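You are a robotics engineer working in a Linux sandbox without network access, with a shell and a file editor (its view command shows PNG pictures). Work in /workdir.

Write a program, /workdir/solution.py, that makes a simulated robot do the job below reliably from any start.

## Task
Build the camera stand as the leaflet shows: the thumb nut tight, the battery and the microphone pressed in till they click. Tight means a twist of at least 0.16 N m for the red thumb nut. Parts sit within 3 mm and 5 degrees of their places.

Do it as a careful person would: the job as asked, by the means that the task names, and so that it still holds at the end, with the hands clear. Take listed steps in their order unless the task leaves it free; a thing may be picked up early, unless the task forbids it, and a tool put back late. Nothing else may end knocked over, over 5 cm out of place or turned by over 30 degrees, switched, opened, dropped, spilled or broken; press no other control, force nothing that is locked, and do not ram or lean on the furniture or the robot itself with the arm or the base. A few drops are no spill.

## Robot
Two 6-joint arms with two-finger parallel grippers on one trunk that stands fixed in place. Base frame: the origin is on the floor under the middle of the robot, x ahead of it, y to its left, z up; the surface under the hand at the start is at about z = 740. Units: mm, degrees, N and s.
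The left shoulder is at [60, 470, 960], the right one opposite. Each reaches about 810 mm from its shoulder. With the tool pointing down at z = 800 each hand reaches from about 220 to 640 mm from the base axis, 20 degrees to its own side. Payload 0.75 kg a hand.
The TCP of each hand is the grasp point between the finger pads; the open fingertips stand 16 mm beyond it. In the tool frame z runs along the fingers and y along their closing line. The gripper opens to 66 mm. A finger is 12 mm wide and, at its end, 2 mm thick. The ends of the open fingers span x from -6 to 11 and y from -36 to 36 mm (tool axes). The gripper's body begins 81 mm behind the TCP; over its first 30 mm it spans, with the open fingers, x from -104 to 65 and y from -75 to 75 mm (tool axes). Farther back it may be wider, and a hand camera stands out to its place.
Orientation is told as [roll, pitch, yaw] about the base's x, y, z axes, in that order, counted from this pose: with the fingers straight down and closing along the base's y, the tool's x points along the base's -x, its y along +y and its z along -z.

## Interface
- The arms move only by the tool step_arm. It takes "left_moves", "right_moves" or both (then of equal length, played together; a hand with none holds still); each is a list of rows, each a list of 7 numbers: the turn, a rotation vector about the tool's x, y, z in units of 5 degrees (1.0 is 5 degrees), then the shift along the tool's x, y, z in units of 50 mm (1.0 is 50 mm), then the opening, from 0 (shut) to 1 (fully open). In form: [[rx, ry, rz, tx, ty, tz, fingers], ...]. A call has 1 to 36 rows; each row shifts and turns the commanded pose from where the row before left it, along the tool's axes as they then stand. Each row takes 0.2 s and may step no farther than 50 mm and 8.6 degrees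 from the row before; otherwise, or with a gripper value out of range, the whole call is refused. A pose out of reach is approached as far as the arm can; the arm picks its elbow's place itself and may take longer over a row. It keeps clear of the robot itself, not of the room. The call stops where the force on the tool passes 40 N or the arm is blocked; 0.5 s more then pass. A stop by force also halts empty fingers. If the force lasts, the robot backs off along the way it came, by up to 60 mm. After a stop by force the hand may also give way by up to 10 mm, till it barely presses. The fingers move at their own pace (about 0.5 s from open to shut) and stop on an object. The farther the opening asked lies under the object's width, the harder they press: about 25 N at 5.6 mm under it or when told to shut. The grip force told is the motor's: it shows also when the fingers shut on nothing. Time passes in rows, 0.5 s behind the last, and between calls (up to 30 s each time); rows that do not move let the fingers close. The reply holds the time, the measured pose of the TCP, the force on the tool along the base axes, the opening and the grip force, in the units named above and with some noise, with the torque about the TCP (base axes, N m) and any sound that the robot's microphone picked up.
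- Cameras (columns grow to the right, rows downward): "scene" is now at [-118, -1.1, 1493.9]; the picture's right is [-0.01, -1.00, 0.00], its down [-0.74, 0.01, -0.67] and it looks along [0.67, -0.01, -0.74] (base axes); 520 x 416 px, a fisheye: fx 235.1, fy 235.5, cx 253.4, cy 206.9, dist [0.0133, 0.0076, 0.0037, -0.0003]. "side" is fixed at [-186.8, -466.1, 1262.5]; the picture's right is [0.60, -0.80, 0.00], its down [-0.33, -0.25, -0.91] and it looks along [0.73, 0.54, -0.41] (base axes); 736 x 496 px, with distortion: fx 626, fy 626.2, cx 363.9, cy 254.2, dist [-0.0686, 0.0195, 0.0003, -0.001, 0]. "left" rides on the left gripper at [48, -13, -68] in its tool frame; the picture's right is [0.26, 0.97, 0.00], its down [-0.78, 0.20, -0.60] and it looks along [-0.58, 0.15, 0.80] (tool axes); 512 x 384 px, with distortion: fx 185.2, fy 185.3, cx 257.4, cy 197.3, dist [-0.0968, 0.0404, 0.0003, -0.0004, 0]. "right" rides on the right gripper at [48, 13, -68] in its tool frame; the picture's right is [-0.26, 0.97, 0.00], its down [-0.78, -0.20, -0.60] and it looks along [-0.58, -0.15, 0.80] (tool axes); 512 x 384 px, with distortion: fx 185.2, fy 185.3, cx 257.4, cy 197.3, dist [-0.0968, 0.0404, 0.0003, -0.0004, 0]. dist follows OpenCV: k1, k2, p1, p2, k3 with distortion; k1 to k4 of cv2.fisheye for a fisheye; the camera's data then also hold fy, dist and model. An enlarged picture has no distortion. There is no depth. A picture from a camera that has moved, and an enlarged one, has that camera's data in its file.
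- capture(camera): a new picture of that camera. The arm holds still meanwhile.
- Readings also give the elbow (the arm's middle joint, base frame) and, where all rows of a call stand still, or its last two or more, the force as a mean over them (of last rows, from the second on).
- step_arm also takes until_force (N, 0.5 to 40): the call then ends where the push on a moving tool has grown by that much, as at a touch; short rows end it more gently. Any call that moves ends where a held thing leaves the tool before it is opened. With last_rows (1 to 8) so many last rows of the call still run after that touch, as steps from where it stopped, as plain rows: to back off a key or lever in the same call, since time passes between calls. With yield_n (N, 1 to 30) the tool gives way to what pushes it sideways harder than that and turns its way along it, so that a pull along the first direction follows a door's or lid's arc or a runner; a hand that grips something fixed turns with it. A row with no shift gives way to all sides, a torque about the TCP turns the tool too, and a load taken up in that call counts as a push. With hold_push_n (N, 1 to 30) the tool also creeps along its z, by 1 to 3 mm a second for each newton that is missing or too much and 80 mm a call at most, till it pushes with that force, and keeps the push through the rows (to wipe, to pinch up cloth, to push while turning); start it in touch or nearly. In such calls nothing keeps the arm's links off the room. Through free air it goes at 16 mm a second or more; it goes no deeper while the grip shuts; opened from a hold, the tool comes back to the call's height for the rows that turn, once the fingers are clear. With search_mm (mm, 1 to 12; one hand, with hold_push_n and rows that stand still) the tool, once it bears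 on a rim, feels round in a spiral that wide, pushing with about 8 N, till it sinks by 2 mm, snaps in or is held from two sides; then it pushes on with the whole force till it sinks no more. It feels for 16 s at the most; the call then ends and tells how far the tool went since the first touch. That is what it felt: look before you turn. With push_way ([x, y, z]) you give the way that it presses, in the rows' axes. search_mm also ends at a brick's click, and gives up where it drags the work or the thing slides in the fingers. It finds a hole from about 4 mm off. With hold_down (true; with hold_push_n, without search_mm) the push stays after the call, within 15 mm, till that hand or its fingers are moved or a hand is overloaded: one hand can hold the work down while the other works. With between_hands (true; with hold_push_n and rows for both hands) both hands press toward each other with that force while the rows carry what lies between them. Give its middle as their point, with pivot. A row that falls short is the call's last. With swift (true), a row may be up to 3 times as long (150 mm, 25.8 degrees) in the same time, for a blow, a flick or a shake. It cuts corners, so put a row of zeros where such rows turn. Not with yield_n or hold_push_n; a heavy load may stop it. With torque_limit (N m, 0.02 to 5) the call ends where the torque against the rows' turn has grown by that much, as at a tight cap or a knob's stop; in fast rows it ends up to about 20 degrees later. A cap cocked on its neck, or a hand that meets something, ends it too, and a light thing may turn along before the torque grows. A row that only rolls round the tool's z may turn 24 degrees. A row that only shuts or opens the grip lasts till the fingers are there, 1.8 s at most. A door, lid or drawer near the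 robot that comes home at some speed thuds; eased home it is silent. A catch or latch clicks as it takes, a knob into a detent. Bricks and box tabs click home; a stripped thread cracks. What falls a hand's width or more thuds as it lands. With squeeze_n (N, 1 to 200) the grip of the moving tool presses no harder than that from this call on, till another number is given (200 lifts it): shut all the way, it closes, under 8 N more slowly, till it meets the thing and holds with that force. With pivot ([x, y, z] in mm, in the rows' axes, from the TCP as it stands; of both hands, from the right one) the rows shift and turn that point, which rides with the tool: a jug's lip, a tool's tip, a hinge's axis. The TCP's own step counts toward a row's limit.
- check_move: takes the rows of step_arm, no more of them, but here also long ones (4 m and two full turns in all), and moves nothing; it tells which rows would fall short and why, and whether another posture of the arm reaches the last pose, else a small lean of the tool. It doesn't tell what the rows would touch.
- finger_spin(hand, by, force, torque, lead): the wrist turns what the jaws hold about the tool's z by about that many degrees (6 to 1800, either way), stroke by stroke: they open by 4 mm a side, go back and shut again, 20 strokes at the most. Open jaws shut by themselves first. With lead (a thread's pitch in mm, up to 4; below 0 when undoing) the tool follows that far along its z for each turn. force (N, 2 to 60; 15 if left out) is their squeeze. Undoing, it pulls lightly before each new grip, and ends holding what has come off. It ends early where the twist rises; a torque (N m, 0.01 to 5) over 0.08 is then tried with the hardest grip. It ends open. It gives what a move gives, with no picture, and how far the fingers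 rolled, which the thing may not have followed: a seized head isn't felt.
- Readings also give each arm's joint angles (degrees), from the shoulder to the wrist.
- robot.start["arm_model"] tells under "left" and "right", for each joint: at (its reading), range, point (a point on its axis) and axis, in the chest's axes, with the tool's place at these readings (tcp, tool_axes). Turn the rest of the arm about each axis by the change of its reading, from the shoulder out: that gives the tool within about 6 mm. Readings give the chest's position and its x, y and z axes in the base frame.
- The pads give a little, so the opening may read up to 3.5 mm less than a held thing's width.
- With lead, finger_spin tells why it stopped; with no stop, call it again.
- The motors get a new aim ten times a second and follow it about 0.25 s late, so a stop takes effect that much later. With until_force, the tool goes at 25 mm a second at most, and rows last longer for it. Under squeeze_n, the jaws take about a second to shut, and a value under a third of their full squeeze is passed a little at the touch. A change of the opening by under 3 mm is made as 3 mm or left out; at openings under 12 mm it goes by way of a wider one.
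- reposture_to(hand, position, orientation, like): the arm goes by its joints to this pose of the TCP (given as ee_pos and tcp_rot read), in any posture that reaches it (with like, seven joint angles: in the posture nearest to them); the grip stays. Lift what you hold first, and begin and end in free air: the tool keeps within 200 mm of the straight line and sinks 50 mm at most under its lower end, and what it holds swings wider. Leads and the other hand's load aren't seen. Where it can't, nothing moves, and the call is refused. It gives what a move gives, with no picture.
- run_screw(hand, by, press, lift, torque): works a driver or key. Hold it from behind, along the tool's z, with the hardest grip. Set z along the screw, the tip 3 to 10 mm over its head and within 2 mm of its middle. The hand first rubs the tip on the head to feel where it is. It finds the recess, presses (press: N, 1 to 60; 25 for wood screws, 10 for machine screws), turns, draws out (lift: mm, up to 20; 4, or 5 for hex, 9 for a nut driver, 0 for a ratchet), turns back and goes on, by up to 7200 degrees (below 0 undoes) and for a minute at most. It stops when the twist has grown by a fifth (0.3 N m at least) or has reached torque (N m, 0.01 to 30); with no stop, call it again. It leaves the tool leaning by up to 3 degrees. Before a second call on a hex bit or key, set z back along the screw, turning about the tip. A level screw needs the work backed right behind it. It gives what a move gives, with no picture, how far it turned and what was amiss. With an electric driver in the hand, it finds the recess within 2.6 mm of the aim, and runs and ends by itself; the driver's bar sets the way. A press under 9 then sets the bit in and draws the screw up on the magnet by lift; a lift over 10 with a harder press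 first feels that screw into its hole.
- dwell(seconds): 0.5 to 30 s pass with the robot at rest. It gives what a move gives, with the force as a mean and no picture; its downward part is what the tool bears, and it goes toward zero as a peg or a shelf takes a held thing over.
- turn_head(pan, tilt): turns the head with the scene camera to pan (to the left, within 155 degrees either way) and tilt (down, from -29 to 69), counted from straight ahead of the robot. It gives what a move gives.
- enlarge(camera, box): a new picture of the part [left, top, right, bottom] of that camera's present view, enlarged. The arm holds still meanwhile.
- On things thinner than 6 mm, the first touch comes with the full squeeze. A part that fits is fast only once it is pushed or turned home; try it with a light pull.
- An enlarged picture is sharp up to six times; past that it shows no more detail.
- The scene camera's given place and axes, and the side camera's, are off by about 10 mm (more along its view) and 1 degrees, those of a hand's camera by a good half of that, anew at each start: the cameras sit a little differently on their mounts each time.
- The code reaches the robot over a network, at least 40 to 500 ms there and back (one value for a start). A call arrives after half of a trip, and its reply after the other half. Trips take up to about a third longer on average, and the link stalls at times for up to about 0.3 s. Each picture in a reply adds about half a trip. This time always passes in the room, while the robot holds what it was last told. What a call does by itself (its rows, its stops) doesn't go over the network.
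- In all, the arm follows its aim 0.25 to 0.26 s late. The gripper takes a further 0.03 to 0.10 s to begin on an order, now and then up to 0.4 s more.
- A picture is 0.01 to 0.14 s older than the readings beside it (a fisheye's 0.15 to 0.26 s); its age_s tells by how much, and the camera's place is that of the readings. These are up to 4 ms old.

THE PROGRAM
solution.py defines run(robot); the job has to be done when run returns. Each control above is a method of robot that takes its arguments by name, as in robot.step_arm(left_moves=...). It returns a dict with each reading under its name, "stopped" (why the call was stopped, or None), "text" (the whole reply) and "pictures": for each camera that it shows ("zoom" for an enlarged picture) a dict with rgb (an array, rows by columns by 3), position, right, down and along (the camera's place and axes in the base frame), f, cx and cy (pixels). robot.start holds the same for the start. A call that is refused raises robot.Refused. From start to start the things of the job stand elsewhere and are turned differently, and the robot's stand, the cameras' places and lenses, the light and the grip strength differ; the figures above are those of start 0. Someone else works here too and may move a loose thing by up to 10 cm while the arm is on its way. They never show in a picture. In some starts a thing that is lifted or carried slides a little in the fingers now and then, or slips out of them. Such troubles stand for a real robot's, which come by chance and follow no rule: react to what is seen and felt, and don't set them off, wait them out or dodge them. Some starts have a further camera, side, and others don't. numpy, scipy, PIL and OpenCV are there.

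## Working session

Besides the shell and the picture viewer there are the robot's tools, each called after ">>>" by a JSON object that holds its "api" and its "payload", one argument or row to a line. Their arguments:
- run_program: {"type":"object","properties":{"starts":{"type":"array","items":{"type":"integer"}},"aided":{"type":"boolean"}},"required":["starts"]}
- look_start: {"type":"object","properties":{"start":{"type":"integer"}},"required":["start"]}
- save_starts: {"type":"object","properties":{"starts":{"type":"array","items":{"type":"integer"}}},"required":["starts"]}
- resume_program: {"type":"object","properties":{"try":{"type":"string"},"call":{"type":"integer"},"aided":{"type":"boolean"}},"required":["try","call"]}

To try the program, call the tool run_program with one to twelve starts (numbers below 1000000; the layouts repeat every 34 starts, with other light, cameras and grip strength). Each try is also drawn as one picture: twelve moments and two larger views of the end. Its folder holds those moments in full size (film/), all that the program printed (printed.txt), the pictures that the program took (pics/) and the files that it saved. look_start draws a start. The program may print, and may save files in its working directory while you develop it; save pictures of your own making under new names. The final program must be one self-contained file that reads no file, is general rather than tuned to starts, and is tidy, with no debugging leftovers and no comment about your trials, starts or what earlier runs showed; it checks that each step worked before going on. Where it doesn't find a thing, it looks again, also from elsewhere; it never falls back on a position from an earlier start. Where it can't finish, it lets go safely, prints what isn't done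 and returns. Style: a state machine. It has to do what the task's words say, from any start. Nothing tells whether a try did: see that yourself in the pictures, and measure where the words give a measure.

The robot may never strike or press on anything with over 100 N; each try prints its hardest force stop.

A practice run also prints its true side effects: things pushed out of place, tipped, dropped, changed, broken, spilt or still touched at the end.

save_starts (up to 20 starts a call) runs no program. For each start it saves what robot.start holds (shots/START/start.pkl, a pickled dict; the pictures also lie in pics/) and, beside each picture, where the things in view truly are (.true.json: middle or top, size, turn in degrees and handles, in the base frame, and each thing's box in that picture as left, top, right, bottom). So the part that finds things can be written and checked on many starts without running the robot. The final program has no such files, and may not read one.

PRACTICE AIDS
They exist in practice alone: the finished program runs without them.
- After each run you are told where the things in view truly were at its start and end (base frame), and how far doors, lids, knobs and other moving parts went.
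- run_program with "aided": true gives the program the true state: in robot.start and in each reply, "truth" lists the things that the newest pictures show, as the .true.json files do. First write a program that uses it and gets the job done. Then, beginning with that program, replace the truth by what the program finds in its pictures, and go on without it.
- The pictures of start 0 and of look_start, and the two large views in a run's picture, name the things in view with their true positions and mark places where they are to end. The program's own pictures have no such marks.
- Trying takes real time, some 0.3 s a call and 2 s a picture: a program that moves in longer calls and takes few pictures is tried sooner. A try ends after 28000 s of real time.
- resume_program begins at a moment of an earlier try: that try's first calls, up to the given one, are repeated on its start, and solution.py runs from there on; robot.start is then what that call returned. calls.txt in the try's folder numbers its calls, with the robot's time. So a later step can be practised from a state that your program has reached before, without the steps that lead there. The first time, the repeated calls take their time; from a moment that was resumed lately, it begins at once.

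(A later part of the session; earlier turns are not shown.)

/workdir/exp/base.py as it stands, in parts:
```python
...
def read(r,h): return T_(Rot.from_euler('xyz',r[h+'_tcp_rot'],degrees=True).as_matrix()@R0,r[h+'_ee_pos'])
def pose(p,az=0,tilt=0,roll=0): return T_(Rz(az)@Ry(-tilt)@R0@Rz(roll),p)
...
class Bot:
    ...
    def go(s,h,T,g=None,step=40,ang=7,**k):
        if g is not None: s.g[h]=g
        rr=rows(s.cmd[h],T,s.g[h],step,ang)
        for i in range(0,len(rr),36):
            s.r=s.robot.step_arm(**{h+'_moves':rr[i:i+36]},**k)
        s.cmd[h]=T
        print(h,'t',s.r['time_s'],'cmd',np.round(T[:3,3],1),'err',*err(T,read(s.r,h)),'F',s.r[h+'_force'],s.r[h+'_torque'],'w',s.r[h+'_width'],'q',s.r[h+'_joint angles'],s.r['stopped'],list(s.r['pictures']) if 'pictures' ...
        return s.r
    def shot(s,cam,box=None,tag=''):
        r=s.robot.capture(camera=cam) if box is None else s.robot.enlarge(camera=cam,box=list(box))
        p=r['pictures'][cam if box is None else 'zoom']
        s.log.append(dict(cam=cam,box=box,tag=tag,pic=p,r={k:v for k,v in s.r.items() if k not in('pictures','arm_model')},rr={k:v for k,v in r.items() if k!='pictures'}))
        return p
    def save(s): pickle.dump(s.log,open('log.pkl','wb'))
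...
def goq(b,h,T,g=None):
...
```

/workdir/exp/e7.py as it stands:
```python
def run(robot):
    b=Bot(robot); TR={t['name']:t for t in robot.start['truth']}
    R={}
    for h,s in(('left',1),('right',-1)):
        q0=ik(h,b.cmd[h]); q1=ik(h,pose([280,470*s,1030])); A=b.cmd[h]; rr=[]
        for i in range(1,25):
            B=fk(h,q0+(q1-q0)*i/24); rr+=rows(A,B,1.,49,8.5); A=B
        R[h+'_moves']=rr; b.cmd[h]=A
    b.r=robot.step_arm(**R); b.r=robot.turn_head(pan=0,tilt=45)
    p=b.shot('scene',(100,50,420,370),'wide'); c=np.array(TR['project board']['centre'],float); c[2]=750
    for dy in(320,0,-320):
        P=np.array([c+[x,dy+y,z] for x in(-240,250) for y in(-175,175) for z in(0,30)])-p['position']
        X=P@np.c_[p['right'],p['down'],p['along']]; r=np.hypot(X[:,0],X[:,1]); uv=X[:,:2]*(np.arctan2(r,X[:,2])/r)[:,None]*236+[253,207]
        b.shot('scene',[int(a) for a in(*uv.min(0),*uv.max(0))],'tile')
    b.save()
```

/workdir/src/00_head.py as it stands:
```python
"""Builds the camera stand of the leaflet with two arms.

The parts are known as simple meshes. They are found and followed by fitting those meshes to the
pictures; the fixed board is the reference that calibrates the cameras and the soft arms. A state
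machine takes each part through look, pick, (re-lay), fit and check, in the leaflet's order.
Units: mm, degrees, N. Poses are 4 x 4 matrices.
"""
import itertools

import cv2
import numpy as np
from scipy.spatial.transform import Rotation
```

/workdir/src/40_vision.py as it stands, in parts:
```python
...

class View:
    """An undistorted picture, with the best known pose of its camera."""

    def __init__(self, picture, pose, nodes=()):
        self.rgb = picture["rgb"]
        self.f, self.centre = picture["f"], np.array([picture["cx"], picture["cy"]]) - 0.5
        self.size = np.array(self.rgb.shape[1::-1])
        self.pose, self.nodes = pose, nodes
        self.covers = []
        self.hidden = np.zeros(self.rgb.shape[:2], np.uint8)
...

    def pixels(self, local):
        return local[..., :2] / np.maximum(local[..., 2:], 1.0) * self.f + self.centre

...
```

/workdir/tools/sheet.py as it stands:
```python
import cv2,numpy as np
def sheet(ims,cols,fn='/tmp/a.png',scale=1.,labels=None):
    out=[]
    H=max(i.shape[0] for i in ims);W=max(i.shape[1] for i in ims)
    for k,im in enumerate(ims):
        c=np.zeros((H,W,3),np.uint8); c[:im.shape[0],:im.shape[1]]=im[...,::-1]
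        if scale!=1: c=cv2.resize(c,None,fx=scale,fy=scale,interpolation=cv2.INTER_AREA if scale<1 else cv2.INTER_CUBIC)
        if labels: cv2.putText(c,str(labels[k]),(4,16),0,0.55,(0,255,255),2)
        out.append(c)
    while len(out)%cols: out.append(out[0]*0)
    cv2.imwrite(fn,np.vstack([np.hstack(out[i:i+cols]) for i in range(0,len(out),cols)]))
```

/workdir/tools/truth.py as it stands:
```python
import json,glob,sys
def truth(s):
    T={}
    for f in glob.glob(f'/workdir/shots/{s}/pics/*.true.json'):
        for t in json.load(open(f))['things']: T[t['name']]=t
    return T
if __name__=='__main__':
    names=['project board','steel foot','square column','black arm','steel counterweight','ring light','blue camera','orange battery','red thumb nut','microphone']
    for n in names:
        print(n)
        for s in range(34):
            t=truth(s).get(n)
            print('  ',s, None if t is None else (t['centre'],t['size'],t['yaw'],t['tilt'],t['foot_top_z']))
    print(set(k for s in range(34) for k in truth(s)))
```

View /tmp/a.png

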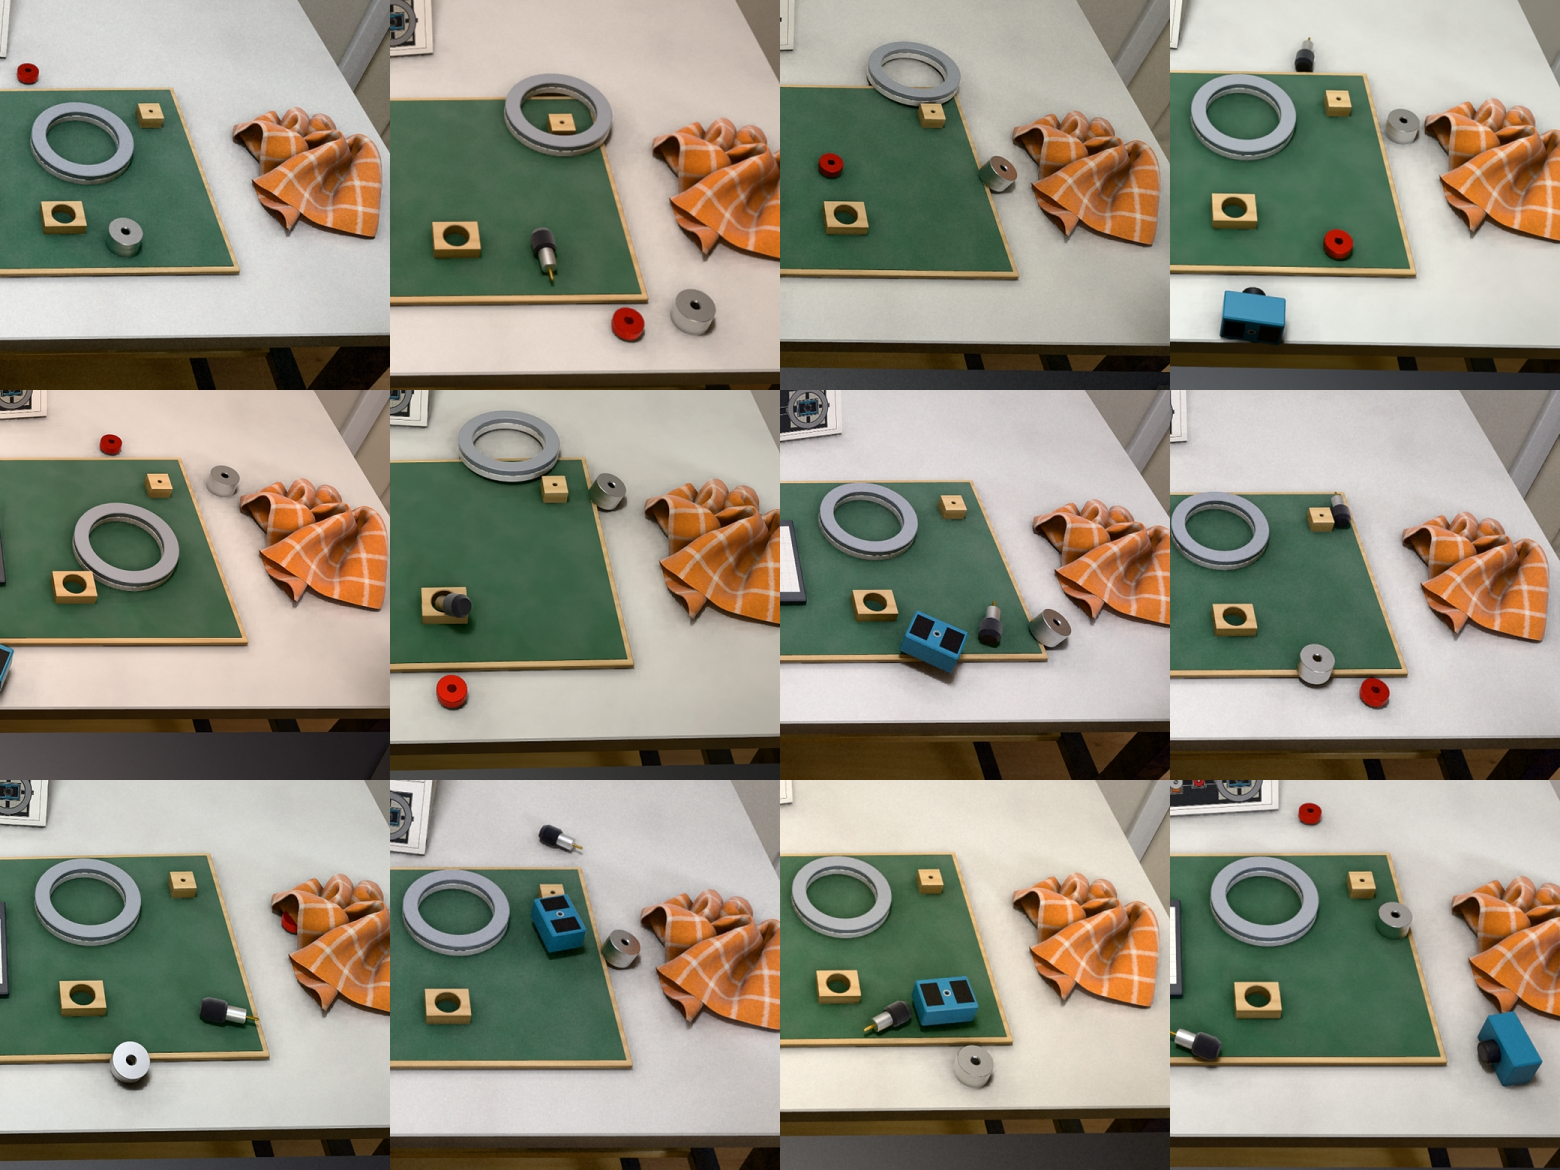

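```bash
cd /workdir && python3 - <<'EOF'
s=open('src/40_vision.py').read()
s=s.replace('''class View:
''','''def ramp(x, zero, one):
    return np.clip((x - zero) / (one - zero), 0, 1)


def colour_maps(rgb):
    """How well each pixel agrees with each of the kit's colours, after a white balance on the table."""
    image = cv2.GaussianBlur(rgb.astype(np.float32), (0, 0), 0.8)
    pale = image.min(2)
    white = np.median(image[pale >= np.percentile(pale, 85)], 0)
    white = np.clip(white / white.mean(), 0.88, 1.12) * max(white.mean(), 130)
    hue, saturation, value = cv2.split(cv2.cvtColor((image / white).astype(np.float32), cv2.COLOR_RGB2HSV))
    saturation = saturation * value / (value + 0.08)

    def tint(middle, half, least):
        off = np.abs((hue - middle + 180) % 360 - 180)
        return ramp(off, half + 6, half) * ramp(saturation, 0.6 * least, least)

    plain = ramp(saturation, 0.32, 0.2)
    return np.array([tint(42, 9, 0.3), tint(135, 30, 0.25), ramp(saturation, 0.45, 0.3) * ramp(value, 0.45, 0.3),
                     plain * ramp(value, 0.8, 0.92), tint(0, 8, 0.5), tint(26, 8, 0.45), tint(195, 12, 0.4),
                     plain * ramp(value, 0.2, 0.35) * (1 - 0.7 * ramp(value, 0.84, 0.94))], np.float32)


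class View:
''',1)
s=s.replace('''    def pixels(self, local):''','''    @functools.cached_property
    def colours(self):
        return colour_maps(self.rgb)

    def pixels(self, local):''',1)
open('src/40_vision.py','w').write(s)
s=open('src/00_head.py').read().replace('import itertools','import functools\nimport itertools'); open('src/00_head.py','w').write(s)
EOF
python3 - <<'EOF'
exec(open('/workdir/tools/dev.py').read())
pal=np.array([[200,160,90],[0,160,0],[60,0,120],[255,255,255],[255,0,0],[255,140,0],[0,170,255],[130,130,130]],np.float32)
ims=[]
def lab(rgb):
    c=colour_maps(rgb); return (pal[c.argmax(0)]*c.max(0)[...,None]).astype(np.uint8)
for s,k in((1,3),(4,3),(8,3),(10,3),(11,1),(9,1),(6,2),(2,2)):
    L=pickle.load(open(f'runs/010_start{s}/log.pkl','rb')); ims.append(lab(L[k]['pic']['rgb']))
L=pickle.load(open('runs/005_start0/log.pkl','rb')); L2=pickle.load(open('runs/006_start3/log.pkl','rb'))
ims+=[lab(p['pic']['rgb']) for p in(L[36],L[42],L2[25],L2[37])]
sheet(ims,4,scale=.75)
EOF
```

```text
(no output)
```

View /tmp/a.png

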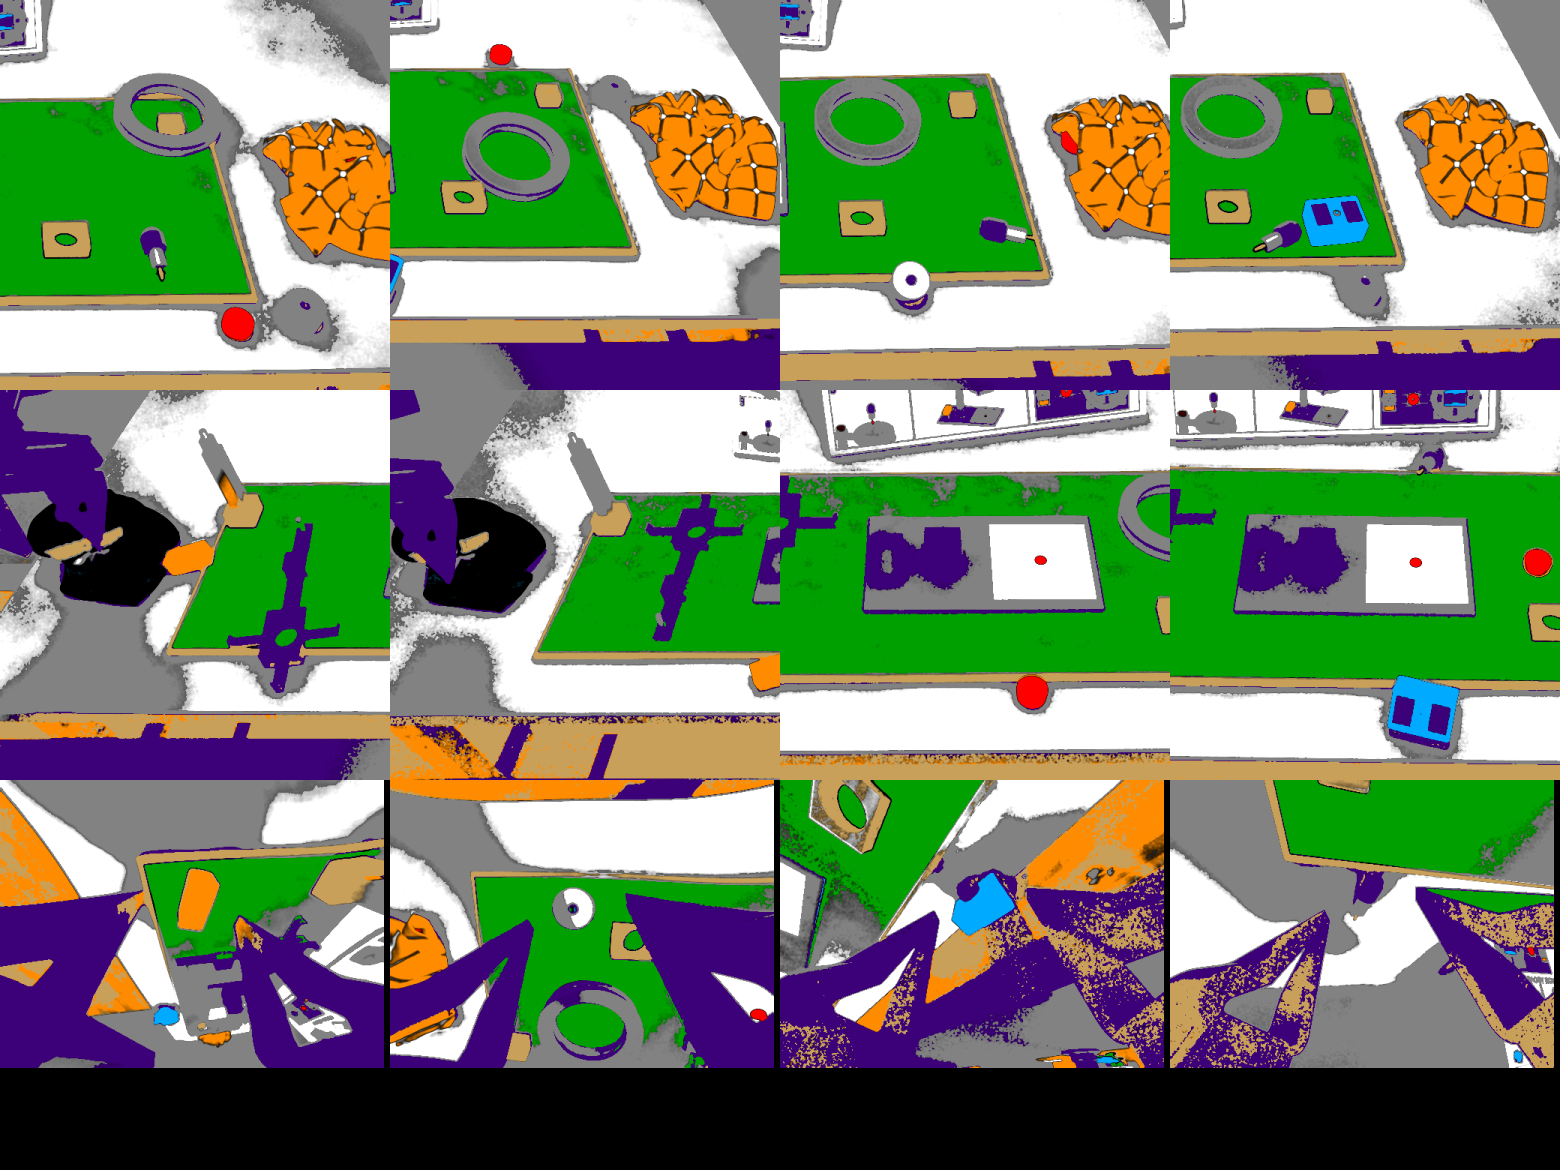

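```bash
cd /workdir && cat > exp/e8.py <<'EOF'
def run(robot):
    b=Bot(robot)
    for h,p in(('right',[500,-510,900]),('left',[540,540,900])):
        goq(b,h,pose([p[0]-100,p[1],1000],0,10),0); goq(b,h,pose(p,0,20),0)
        for z in(860,830,810,795,780):
            P=pose([p[0],p[1],z],0,20); b.go(h,P,step=8)
            if b.r[h+'_force'][2]>8: break
        b.shot('scene',(60,150,230,320) if h=='left' else (300,150,470,320)); b.shot(h,(0,0,512,384))
        b.go(h,pose(p,0,20)); goq(b,h,pose([300,p[1],1000]))
    b.save()
EOF
cat exp/base.py exp/e8.py | sed "s/,'q',s.r\[h+'_joint angles'\]//" > solution.py
```

```text
(no output)
```

>>> {"api": "run_program", "payload": {
  "starts": [0],
  "aided": true
}}

```text
start 0: the program ran to its end; ended at 55 s after 28 calls; force stops 0; side effects: none; picture: runs/011_start0/film.png
truly, at the start (base frame, mm): square column middle [598.0, 372.0, 836.0], turned -90.0 degrees; black arm middle [521.0, 245.0, 767.0], turned 0.0 degrees; steel counterweight middle [411.0, -259.0, 761.0], turned -30.0 degrees; ring light middle [562.0, -237.0, 758.0], turned -85.0 degrees; blue camera middle [339.0, 10.0, 761.0], turned 144.0 degrees; orange battery middle [427.0, 361.0, 762.0], turned -17.0 degrees; red thumb nut middle [703.0, -186.0, 747.0], turned 23.0 degrees; microphone middle [612.0, -89.0, 761.0], turned 179.0 degrees; steel foot middle [518.0, 13.0, 771.0], turned -90.0 degrees; project board middle [523.0, 10.0, 759.0], turned -90.0 degrees
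truly, at the end (base frame, mm): square column middle [598.0, 372.0, 836.0], turned -90.0 degrees; black arm middle [521.0, 245.0, 767.0], turned 0.0 degrees; steel counterweight middle [411.0, -259.0, 761.0], turned -30.0 degrees; ring light middle [562.0, -237.0, 758.0], turned -85.0 degrees; blue camera middle [339.0, 10.0, 761.0], turned 144.0 degrees; orange battery middle [427.0, 361.0, 762.0], turned -17.0 degrees; red thumb nut middle [703.0, -186.0, 747.0], turned 23.0 degrees; microphone middle [612.0, -89.0, 761.0], turned 179.0 degrees
right t 13.2 cmd [ 500. -510.  860.] err [1.1 1.4 2.4] [ 0.8 -0.2 -0.3] F [0.9, -0.7, 2.8] [-0.03, 0.19, 0.04] w 0.0 None []
right t 14.9 cmd [ 500. -510.  830.] err [2.  2.4 2.7] [ 0.8 -0.2 -0.3] F [0.6, 0.7, 2.9] [-0.03, 0.15, 0.08] w 0.0 None []
right t 16.3 cmd [ 500. -510.  810.] err [1.8 2.9 2.3] [ 0.8 -0.2 -0.2] F [1.5, 0.6, 2.6] [-0.02, 0.16, 0.07] w 0.0 None []
right t 17.6 cmd [ 500. -510.  795.] err [1.6 3.4 2.6] [ 0.8 -0.3 -0.3] F [2.2, 0.5, 3.0] [0.03, 0.2, 0.1] w 0.0 None []
right t 18.8 cmd [ 500. -510.  780.] err [1.6 3.3 2.8] [ 0.8 -0.3 -0.2] F [2.0, 0.5, 2.6] [-0.01, 0.19, 0.06] w 0.0 None []
right t 21.3 cmd [ 500. -510.  900.] err [ -3.5   4.1 -12.5] [1.1 1.4 0.1] F [0.5, 0.4, -4.4] [0.04, -0.15, -0.03] w 0.0 None []
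left t 40.9 cmd [540. 540. 860.] err [ 0.2 -2.9  0. ] [-1.1  0.2  0.1] F [0.8, 0.3, 2.4] [-0.01, 0.22, -0.06] w 0.0 None []
left t 42.6 cmd [540. 540. 830.] err [-0.3 -2.9  0.9] [-1.1  0.1  0.2] F [1.1, -0.2, 3.1] [0.01, 0.23, -0.05] w 0.0 None []
left t 44.0 cmd [540. 540. 810.] err [ 0.  -3.9 -0.5] [-1.1  0.3  0.2] F [-0.8, 0.6, 1.6] [-0.02, 0.21, -0.04] w 0.0 None []
left t 45.2 cmd [540. 540. 795.] err [ 0.4 -4.3  0.2] [-1.1  0.2  0.1] F [0.8, 0.4, 3.6] [-0.02, 0.21, -0.03] w 0.0 None []
left t 46.5 cmd [540. 540. 780.] err [ 0.6 -4.3  0.3] [-1.2  0.2  0.2] F [0.7, 0.6, 3.6] [-0.01, 0.21, -0.09] w 0.0 None []
left t 49.0 cmd [540. 540. 900.] err [ -4.6  -5.7 -16.8] [-1.4  1.7 -0.2] F [1.3, -1.1, -4.5] [-0.01, -0.17, 0.06] w 0.0 None []
```

```bash
cd /workdir && python3 - <<'EOF'
exec(open('/workdir/tools/dev.py').read())
L=pickle.load(open('runs/011_start0/log.pkl','rb')); sheet([l['pic']['rgb'] for l in L],4,scale=.7)
EOF
```

```text
(no output)
```

View /tmp/a.png

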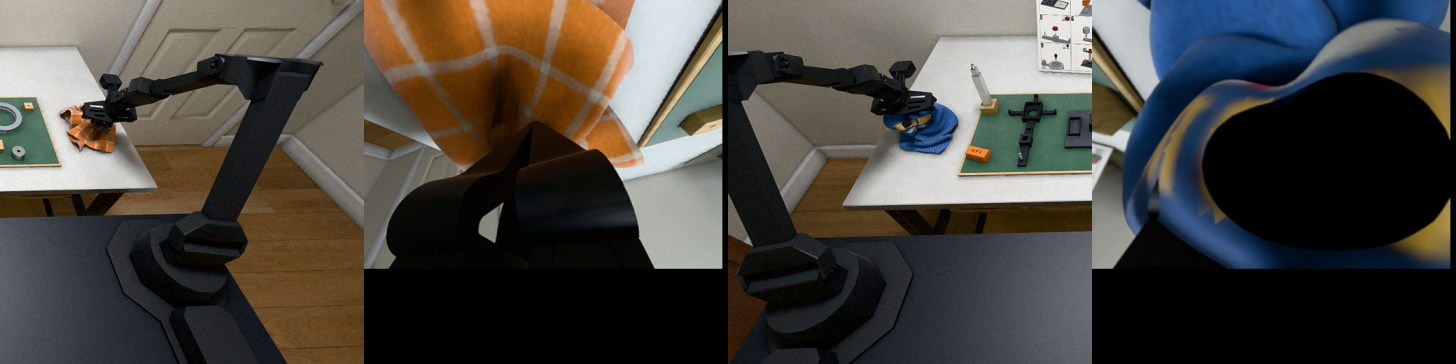

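```bash
cd /workdir
sed -i 's/pose(\[280,470\*s,1030\])/pose([250,580*s,1030],30*s)/' exp/e7.py; cat exp/base.py exp/e7.py > solution.py
```

```text
(no output)
```

>>> {"api": "run_program", "payload": {
  "starts": [12,13,14,16,17,18,20,22,23,24,26,27],
  "aided": true
}}

```text
start 12: the program ran to its end; ended at 9 s after 6 calls; force stops 0; side effects: none; picture: runs/012_start12/film.png
truly, at the start (base frame, mm): square column middle [548.0, 472.0, 836.0], turned -90.0 degrees; black arm middle [414.0, 359.0, 767.0], turned 7.0 degrees; steel counterweight middle [400.0, -279.0, 761.0], turned -27.0 degrees; ring light middle [535.0, -115.0, 758.0], turned -90.0 degrees; blue camera middle [300.0, -201.0, 761.0], turned 167.0 degrees; orange battery middle [663.0, 393.0, 753.0], turned -83.0 degrees; red thumb nut middle [512.0, -324.0, 747.0], turned 178.0 degrees; microphone middle [725.0, -213.0, 752.0], turned 14.0 degrees; steel foot middle [468.0, 113.0, 771.0], turned -90.0 degrees; project board middle [473.0, 110.0, 759.0], turned -90.0 degrees
truly, at the end (base frame, mm): square column middle [548.0, 472.0, 836.0], turned -90.0 degrees; black arm middle [414.0, 359.0, 767.0], turned 7.0 degrees; steel counterweight middle [400.0, -279.0, 761.0], turned -27.0 degrees; ring light middle [535.0, -115.0, 758.0], turned -90.0 degrees; blue camera middle [300.0, -201.0, 761.0], turned 167.0 degrees; orange battery middle [663.0, 393.0, 753.0], turned -83.0 degrees; red thumb nut middle [512.0, -324.0, 747.0], turned 178.0 degrees; microphone middle [725.0, -213.0, 752.0], turned 14.0 degrees

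start 13: the program ran to its end; ended at 10 s after 6 calls; force stops 0; side effects: none; picture: runs/012_start13/film.png
truly, at the start (base frame, mm): square column middle [548.0, 422.0, 836.0], turned -90.0 degrees; black arm middle [387.0, 316.0, 767.0], turned 178.0 degrees; steel counterweight middle [512.0, -412.0, 752.0], turned -118.0 degrees; ring light middle [498.0, -177.0, 758.0], turned 74.0 degrees; blue camera middle [346.0, 47.0, 770.0], turned 29.0 degrees; orange battery middle [463.0, 434.0, 762.0], turned -136.0 degrees; red thumb nut middle [353.0, -140.0, 756.0], turned 86.0 degrees; microphone middle [671.0, -341.0, 752.0], turned 164.0 degrees; steel foot middle [468.0, 63.0, 771.0], turned -90.0 degrees; project board middle [473.0, 60.0, 759.0], turned -90.0 degrees
truly, at the end (base frame, mm): square column middle [548.0, 422.0, 836.0], turned -90.0 degrees; black arm middle [387.0, 316.0, 767.0], turned 178.0 degrees; steel counterweight middle [512.0, -412.0, 752.0], turned -118.0 degrees; ring light middle [498.0, -177.0, 758.0], turned 74.0 degrees; blue camera middle [346.0, 47.0, 770.0], turned 29.0 degrees; orange battery middle [463.0, 434.0, 762.0], turned -136.0 degrees; red thumb nut middle [353.0, -140.0, 756.0], turned 86.0 degrees; microphone middle [671.0, -341.0, 752.0], turned 164.0 degrees

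start 14: the program ran to its end; ended at 8 s after 6 calls; force stops 0; side effects: none; picture: runs/012_start14/film.png
truly, at the start (base frame, mm): square column middle [598.0, 372.0, 836.0], turned -90.0 degrees; black arm middle [521.0, 245.0, 767.0], turned 0.0 degrees; steel counterweight middle [450.0, -321.0, 761.0], turned -131.0 degrees; ring light middle [612.0, -212.0, 758.0], turned -113.0 degrees; blue camera middle [351.0, -129.0, 761.0], turned -31.0 degrees; orange battery middle [399.0, 365.0, 762.0], turned -62.0 degrees; red thumb nut middle [476.0, -384.0, 756.0], turned 95.0 degrees; microphone middle [678.0, -410.0, 752.0], turned -107.0 degrees; steel foot middle [518.0, 13.0, 771.0], turned -90.0 degrees; project board middle [523.0, 10.0, 759.0], turned -90.0 degrees
truly, at the end (base frame, mm): square column middle [598.0, 372.0, 836.0], turned -90.0 degrees; black arm middle [521.0, 245.0, 767.0], turned 0.0 degrees; steel counterweight middle [450.0, -321.0, 761.0], turned -131.0 degrees; ring light middle [612.0, -212.0, 758.0], turned -113.0 degrees; blue camera middle [351.0, -129.0, 761.0], turned -31.0 degrees; orange battery middle [399.0, 365.0, 762.0], turned -62.0 degrees; red thumb nut middle [476.0, -384.0, 756.0], turned 95.0 degrees; microphone middle [678.0, -410.0, 752.0], turned -107.0 degrees

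start 16: the program ran to its end; ended at 7 s after 6 calls; force stops 0; side effects: none; picture: runs/012_start16/film.png
truly, at the start (base frame, mm): square column middle [598.0, 422.0, 836.0], turned -90.0 degrees; black arm middle [521.0, 295.0, 767.0], turned 0.0 degrees; steel counterweight middle [474.0, -202.0, 761.0], turned -54.0 degrees; ring light middle [624.0, -192.0, 758.0], turned -114.0 degrees; blue camera middle [356.0, 28.0, 761.0], turned -179.0 degrees; orange battery middle [368.0, 137.0, 761.0], turned -136.0 degrees; red thumb nut middle [375.0, -120.0, 756.0], turned 158.0 degrees; microphone middle [385.0, -275.0, 761.0], turned -74.0 degrees; steel foot middle [518.0, 63.0, 771.0], turned -90.0 degrees; project board middle [523.0, 60.0, 759.0], turned -90.0 degrees
truly, at the end (base frame, mm): square column middle [598.0, 422.0, 836.0], turned -90.0 degrees; black arm middle [521.0, 295.0, 767.0], turned 0.0 degrees; steel counterweight middle [474.0, -202.0, 761.0], turned -54.0 degrees; ring light middle [624.0, -192.0, 758.0], turned -114.0 degrees; blue camera middle [356.0, 28.0, 761.0], turned -179.0 degrees; orange battery middle [368.0, 137.0, 761.0], turned -136.0 degrees; red thumb nut middle [375.0, -120.0, 756.0], turned 158.0 degrees; microphone middle [385.0, -275.0, 761.0], turned -74.0 degrees

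start 17: the program ran to its end; ended at 9 s after 6 calls; force stops 0; side effects: none; picture: runs/012_start17/film.png
truly, at the start (base frame, mm): square column middle [598.0, 422.0, 836.0], turned -90.0 degrees; black arm middle [521.0, 295.0, 767.0], turned 0.0 degrees; steel counterweight middle [378.0, -64.0, 761.0], turned 125.0 degrees; ring light middle [592.0, -173.0, 758.0], turned 96.0 degrees; blue camera middle [482.0, -362.0, 761.0], turned 47.0 degrees; orange battery middle [529.0, 444.0, 762.0], turned -52.0 degrees; red thumb nut middle [560.0, -396.0, 747.0], turned -173.0 degrees; microphone middle [654.0, -288.0, 761.0], turned 171.0 degrees; steel foot middle [518.0, 63.0, 771.0], turned -90.0 degrees; project board middle [523.0, 60.0, 759.0], turned -90.0 degrees
truly, at the end (base frame, mm): square column middle [598.0, 422.0, 836.0], turned -90.0 degrees; black arm middle [521.0, 295.0, 767.0], turned 0.0 degrees; steel counterweight middle [378.0, -64.0, 761.0], turned 125.0 degrees; ring light middle [592.0, -173.0, 758.0], turned 96.0 degrees; blue camera middle [482.0, -362.0, 761.0], turned 47.0 degrees; orange battery middle [529.0, 444.0, 762.0], turned -52.0 degrees; red thumb nut middle [560.0, -396.0, 747.0], turned -173.0 degrees; microphone middle [654.0, -288.0, 761.0], turned 171.0 degrees

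start 18: the program ran to its end; ended at 8 s after 6 calls; force stops 0; side effects: none; picture: runs/012_start18/film.png
truly, at the start (base frame, mm): square column middle [598.0, 372.0, 836.0], turned -90.0 degrees; black arm middle [476.0, 259.0, 767.0], turned 180.0 degrees; steel counterweight middle [724.0, -323.0, 752.0], turned 86.0 degrees; ring light middle [575.0, -224.0, 758.0], turned -166.0 degrees; blue camera middle [346.0, -77.0, 761.0], turned 170.0 degrees; orange battery middle [405.0, 144.0, 762.0], turned 140.0 degrees; red thumb nut middle [350.0, -239.0, 747.0], turned 10.0 degrees; microphone middle [539.0, -424.0, 752.0], turned -95.0 degrees; steel foot middle [518.0, 13.0, 771.0], turned -90.0 degrees; project board middle [523.0, 10.0, 759.0], turned -90.0 degrees
truly, at the end (base frame, mm): square column middle [598.0, 372.0, 836.0], turned -90.0 degrees; black arm middle [476.0, 259.0, 767.0], turned 180.0 degrees; steel counterweight middle [724.0, -323.0, 752.0], turned 86.0 degrees; ring light middle [575.0, -224.0, 758.0], turned -166.0 degrees; blue camera middle [346.0, -77.0, 761.0], turned 170.0 degrees; orange battery middle [405.0, 144.0, 762.0], turned 140.0 degrees; red thumb nut middle [350.0, -239.0, 747.0], turned 10.0 degrees; microphone middle [539.0, -424.0, 752.0], turned -95.0 degrees

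start 20: the program ran to its end; ended at 8 s after 6 calls; force stops 0; side effects: none; picture: runs/012_start20/film.png
truly, at the start (base frame, mm): square column middle [598.0, 522.0, 836.0], turned -90.0 degrees; black arm middle [414.0, 524.0, 767.0], turned 128.0 degrees; steel counterweight middle [499.0, -20.0, 761.0], turned 98.0 degrees; ring light middle [632.0, -70.0, 758.0], turned -81.0 degrees; blue camera middle [398.0, 40.0, 770.0], turned -4.0 degrees; orange battery middle [658.0, 561.0, 761.0], turned 130.0 degrees; red thumb nut middle [571.0, -287.0, 747.0], turned -97.0 degrees; microphone middle [365.0, -121.0, 755.0], turned 132.0 degrees; steel foot middle [518.0, 163.0, 771.0], turned -90.0 degrees; project board middle [523.0, 160.0, 759.0], turned -90.0 degrees
truly, at the end (base frame, mm): square column middle [598.0, 522.0, 836.0], turned -90.0 degrees; black arm middle [414.0, 524.0, 767.0], turned 128.0 degrees; steel counterweight middle [499.0, -20.0, 761.0], turned 98.0 degrees; ring light middle [632.0, -70.0, 758.0], turned -81.0 degrees; blue camera middle [398.0, 40.0, 770.0], turned -4.0 degrees; orange battery middle [658.0, 561.0, 761.0], turned 130.0 degrees; red thumb nut middle [571.0, -287.0, 747.0], turned -97.0 degrees; microphone middle [365.0, -121.0, 755.0], turned 132.0 degrees

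start 22: the program ran to its end; ended at 7 s after 6 calls; force stops 0; side effects: none; picture: runs/012_start22/film.png
truly, at the start (base frame, mm): square column middle [548.0, 422.0, 836.0], turned -90.0 degrees; black arm middle [386.0, 450.0, 767.0], turned -119.0 degrees; steel counterweight middle [569.0, -349.0, 757.0], turned 39.0 degrees; ring light middle [524.0, -156.0, 758.0], turned 2.0 degrees; blue camera middle [294.0, -234.0, 761.0], turned -76.0 degrees; orange battery middle [291.0, 213.0, 753.0], turned -13.0 degrees; red thumb nut middle [305.0, 41.0, 747.0], turned -25.0 degrees; microphone middle [432.0, -305.0, 761.0], turned -70.0 degrees; steel foot middle [468.0, 63.0, 771.0], turned -90.0 degrees; project board middle [473.0, 60.0, 759.0], turned -90.0 degrees
truly, at the end (base frame, mm): square column middle [548.0, 422.0, 836.0], turned -90.0 degrees; black arm middle [386.0, 450.0, 767.0], turned -119.0 degrees; steel counterweight middle [569.0, -349.0, 757.0], turned 39.0 degrees; ring light middle [524.0, -156.0, 758.0], turned 2.0 degrees; blue camera middle [294.0, -234.0, 761.0], turned -76.0 degrees; orange battery middle [291.0, 213.0, 753.0], turned -13.0 degrees; red thumb nut middle [305.0, 41.0, 747.0], turned -25.0 degrees; microphone middle [432.0, -305.0, 761.0], turned -70.0 degrees

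start 23: the program ran to its end; ended at 9 s after 6 calls; force stops 0; side effects: none; picture: runs/012_start23/film.png
truly, at the start (base frame, mm): square column middle [598.0, 422.0, 836.0], turned -90.0 degrees; black arm middle [440.0, 520.0, 764.0], turned -89.0 degrees; steel counterweight middle [563.0, -415.0, 752.0], turned 23.0 degrees; ring light middle [703.0, -286.0, 755.0], turned 9.0 degrees; blue camera middle [392.0, -247.0, 770.0], turned 17.0 degrees; orange battery middle [723.0, 392.0, 753.0], turned -45.0 degrees; red thumb nut middle [495.0, -366.0, 747.0], turned 5.0 degrees; microphone middle [639.0, 15.0, 761.0], turned -64.0 degrees; steel foot middle [518.0, 63.0, 771.0], turned -90.0 degrees; project board middle [523.0, 60.0, 759.0], turned -90.0 degrees
truly, at the end (base frame, mm): square column middle [598.0, 422.0, 836.0], turned -90.0 degrees; black arm middle [440.0, 520.0, 764.0], turned -89.0 degrees; steel counterweight middle [563.0, -415.0, 752.0], turned 23.0 degrees; ring light middle [703.0, -286.0, 755.0], turned 9.0 degrees; blue camera middle [392.0, -247.0, 770.0], turned 17.0 degrees; orange battery middle [723.0, 392.0, 753.0], turned -45.0 degrees; red thumb nut middle [495.0, -366.0, 747.0], turned 5.0 degrees; microphone middle [639.0, 15.0, 761.0], turned -64.0 degrees

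start 24: the program ran to its end; ended at 9 s after 6 calls; force stops 0; side effects: none; picture: runs/012_start24/film.png
truly, at the start (base frame, mm): square column middle [548.0, 322.0, 836.0], turned -90.0 degrees; black arm middle [418.0, 286.0, 767.0], turned -90.0 degrees; steel counterweight middle [338.0, -226.0, 761.0], turned 83.0 degrees; ring light middle [542.0, -296.0, 758.0], turned 101.0 degrees; blue camera middle [272.0, -87.0, 761.0], turned -60.0 degrees; orange battery middle [315.0, 50.0, 760.0], turned 138.0 degrees; red thumb nut middle [428.0, -335.0, 756.0], turned 162.0 degrees; microphone middle [492.0, -469.0, 752.0], turned 12.0 degrees; steel foot middle [468.0, -37.0, 771.0], turned -90.0 degrees; project board middle [473.0, -40.0, 759.0], turned -90.0 degrees
truly, at the end (base frame, mm): square column middle [548.0, 322.0, 836.0], turned -90.0 degrees; black arm middle [418.0, 286.0, 767.0], turned -90.0 degrees; steel counterweight middle [338.0, -226.0, 761.0], turned 83.0 degrees; ring light middle [542.0, -296.0, 758.0], turned 101.0 degrees; blue camera middle [272.0, -87.0, 761.0], turned -60.0 degrees; orange battery middle [315.0, 50.0, 760.0], turned 138.0 degrees; red thumb nut middle [428.0, -335.0, 756.0], turned 162.0 degrees; microphone middle [492.0, -469.0, 752.0], turned 12.0 degrees

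start 26: the program ran to its end; ended at 7 s after 6 calls; force stops 0; side effects: none; picture: runs/012_start26/film.png
truly, at the start (base frame, mm): square column middle [548.0, 522.0, 836.0], turned -90.0 degrees; black arm middle [424.0, 522.0, 767.0], turned -89.0 degrees; steel counterweight middle [289.0, -32.0, 752.0], turned -173.0 degrees; ring light middle [535.0, -65.0, 758.0], turned -90.0 degrees; blue camera middle [495.0, -196.0, 770.0], turned -173.0 degrees; orange battery middle [607.0, 523.0, 762.0], turned -90.0 degrees; red thumb nut middle [602.0, -219.0, 756.0], turned 180.0 degrees; microphone middle [487.0, -277.0, 752.0], turned -71.0 degrees; steel foot middle [468.0, 163.0, 771.0], turned -90.0 degrees; project board middle [473.0, 160.0, 759.0], turned -90.0 degrees
truly, at the end (base frame, mm): square column middle [548.0, 522.0, 836.0], turned -90.0 degrees; black arm middle [424.0, 522.0, 767.0], turned -89.0 degrees; steel counterweight middle [289.0, -32.0, 752.0], turned -173.0 degrees; ring light middle [535.0, -65.0, 758.0], turned -90.0 degrees; blue camera middle [495.0, -196.0, 770.0], turned -173.0 degrees; orange battery middle [607.0, 523.0, 762.0], turned -90.0 degrees; red thumb nut middle [602.0, -219.0, 756.0], turned 180.0 degrees; microphone middle [487.0, -277.0, 752.0], turned -71.0 degrees

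start 27: the program ran to its end; ended at 7 s after 6 calls; force stops 0; side effects: none; picture: runs/012_start27/film.png
truly, at the start (base frame, mm): square column middle [548.0, 472.0, 836.0], turned -90.0 degrees; black arm middle [347.0, 477.0, 767.0], turned 90.0 degrees; steel counterweight middle [293.0, -72.0, 752.0], turned -12.0 degrees; ring light middle [535.0, -115.0, 758.0], turned -90.0 degrees; blue camera middle [300.0, 116.0, 761.0], turned 117.0 degrees; orange battery middle [586.0, 571.0, 753.0], turned -104.0 degrees; red thumb nut middle [502.0, -267.0, 756.0], turned -44.0 degrees; microphone middle [350.0, -132.0, 761.0], turned -134.0 degrees; steel foot middle [468.0, 113.0, 771.0], turned -90.0 degrees; project board middle [473.0, 110.0, 759.0], turned -90.0 degrees
truly, at the end (base frame, mm): square column middle [548.0, 472.0, 836.0], turned -90.0 degrees; black arm middle [347.0, 477.0, 767.0], turned 90.0 degrees; steel counterweight middle [293.0, -72.0, 752.0], turned -12.0 degrees; ring light middle [535.0, -115.0, 758.0], turned -90.0 degrees; blue camera middle [300.0, 116.0, 761.0], turned 117.0 degrees; orange battery middle [586.0, 571.0, 753.0], turned -104.0 degrees; red thumb nut middle [502.0, -267.0, 756.0], turned -44.0 degrees; microphone middle [350.0, -132.0, 761.0], turned -134.0 degrees
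```

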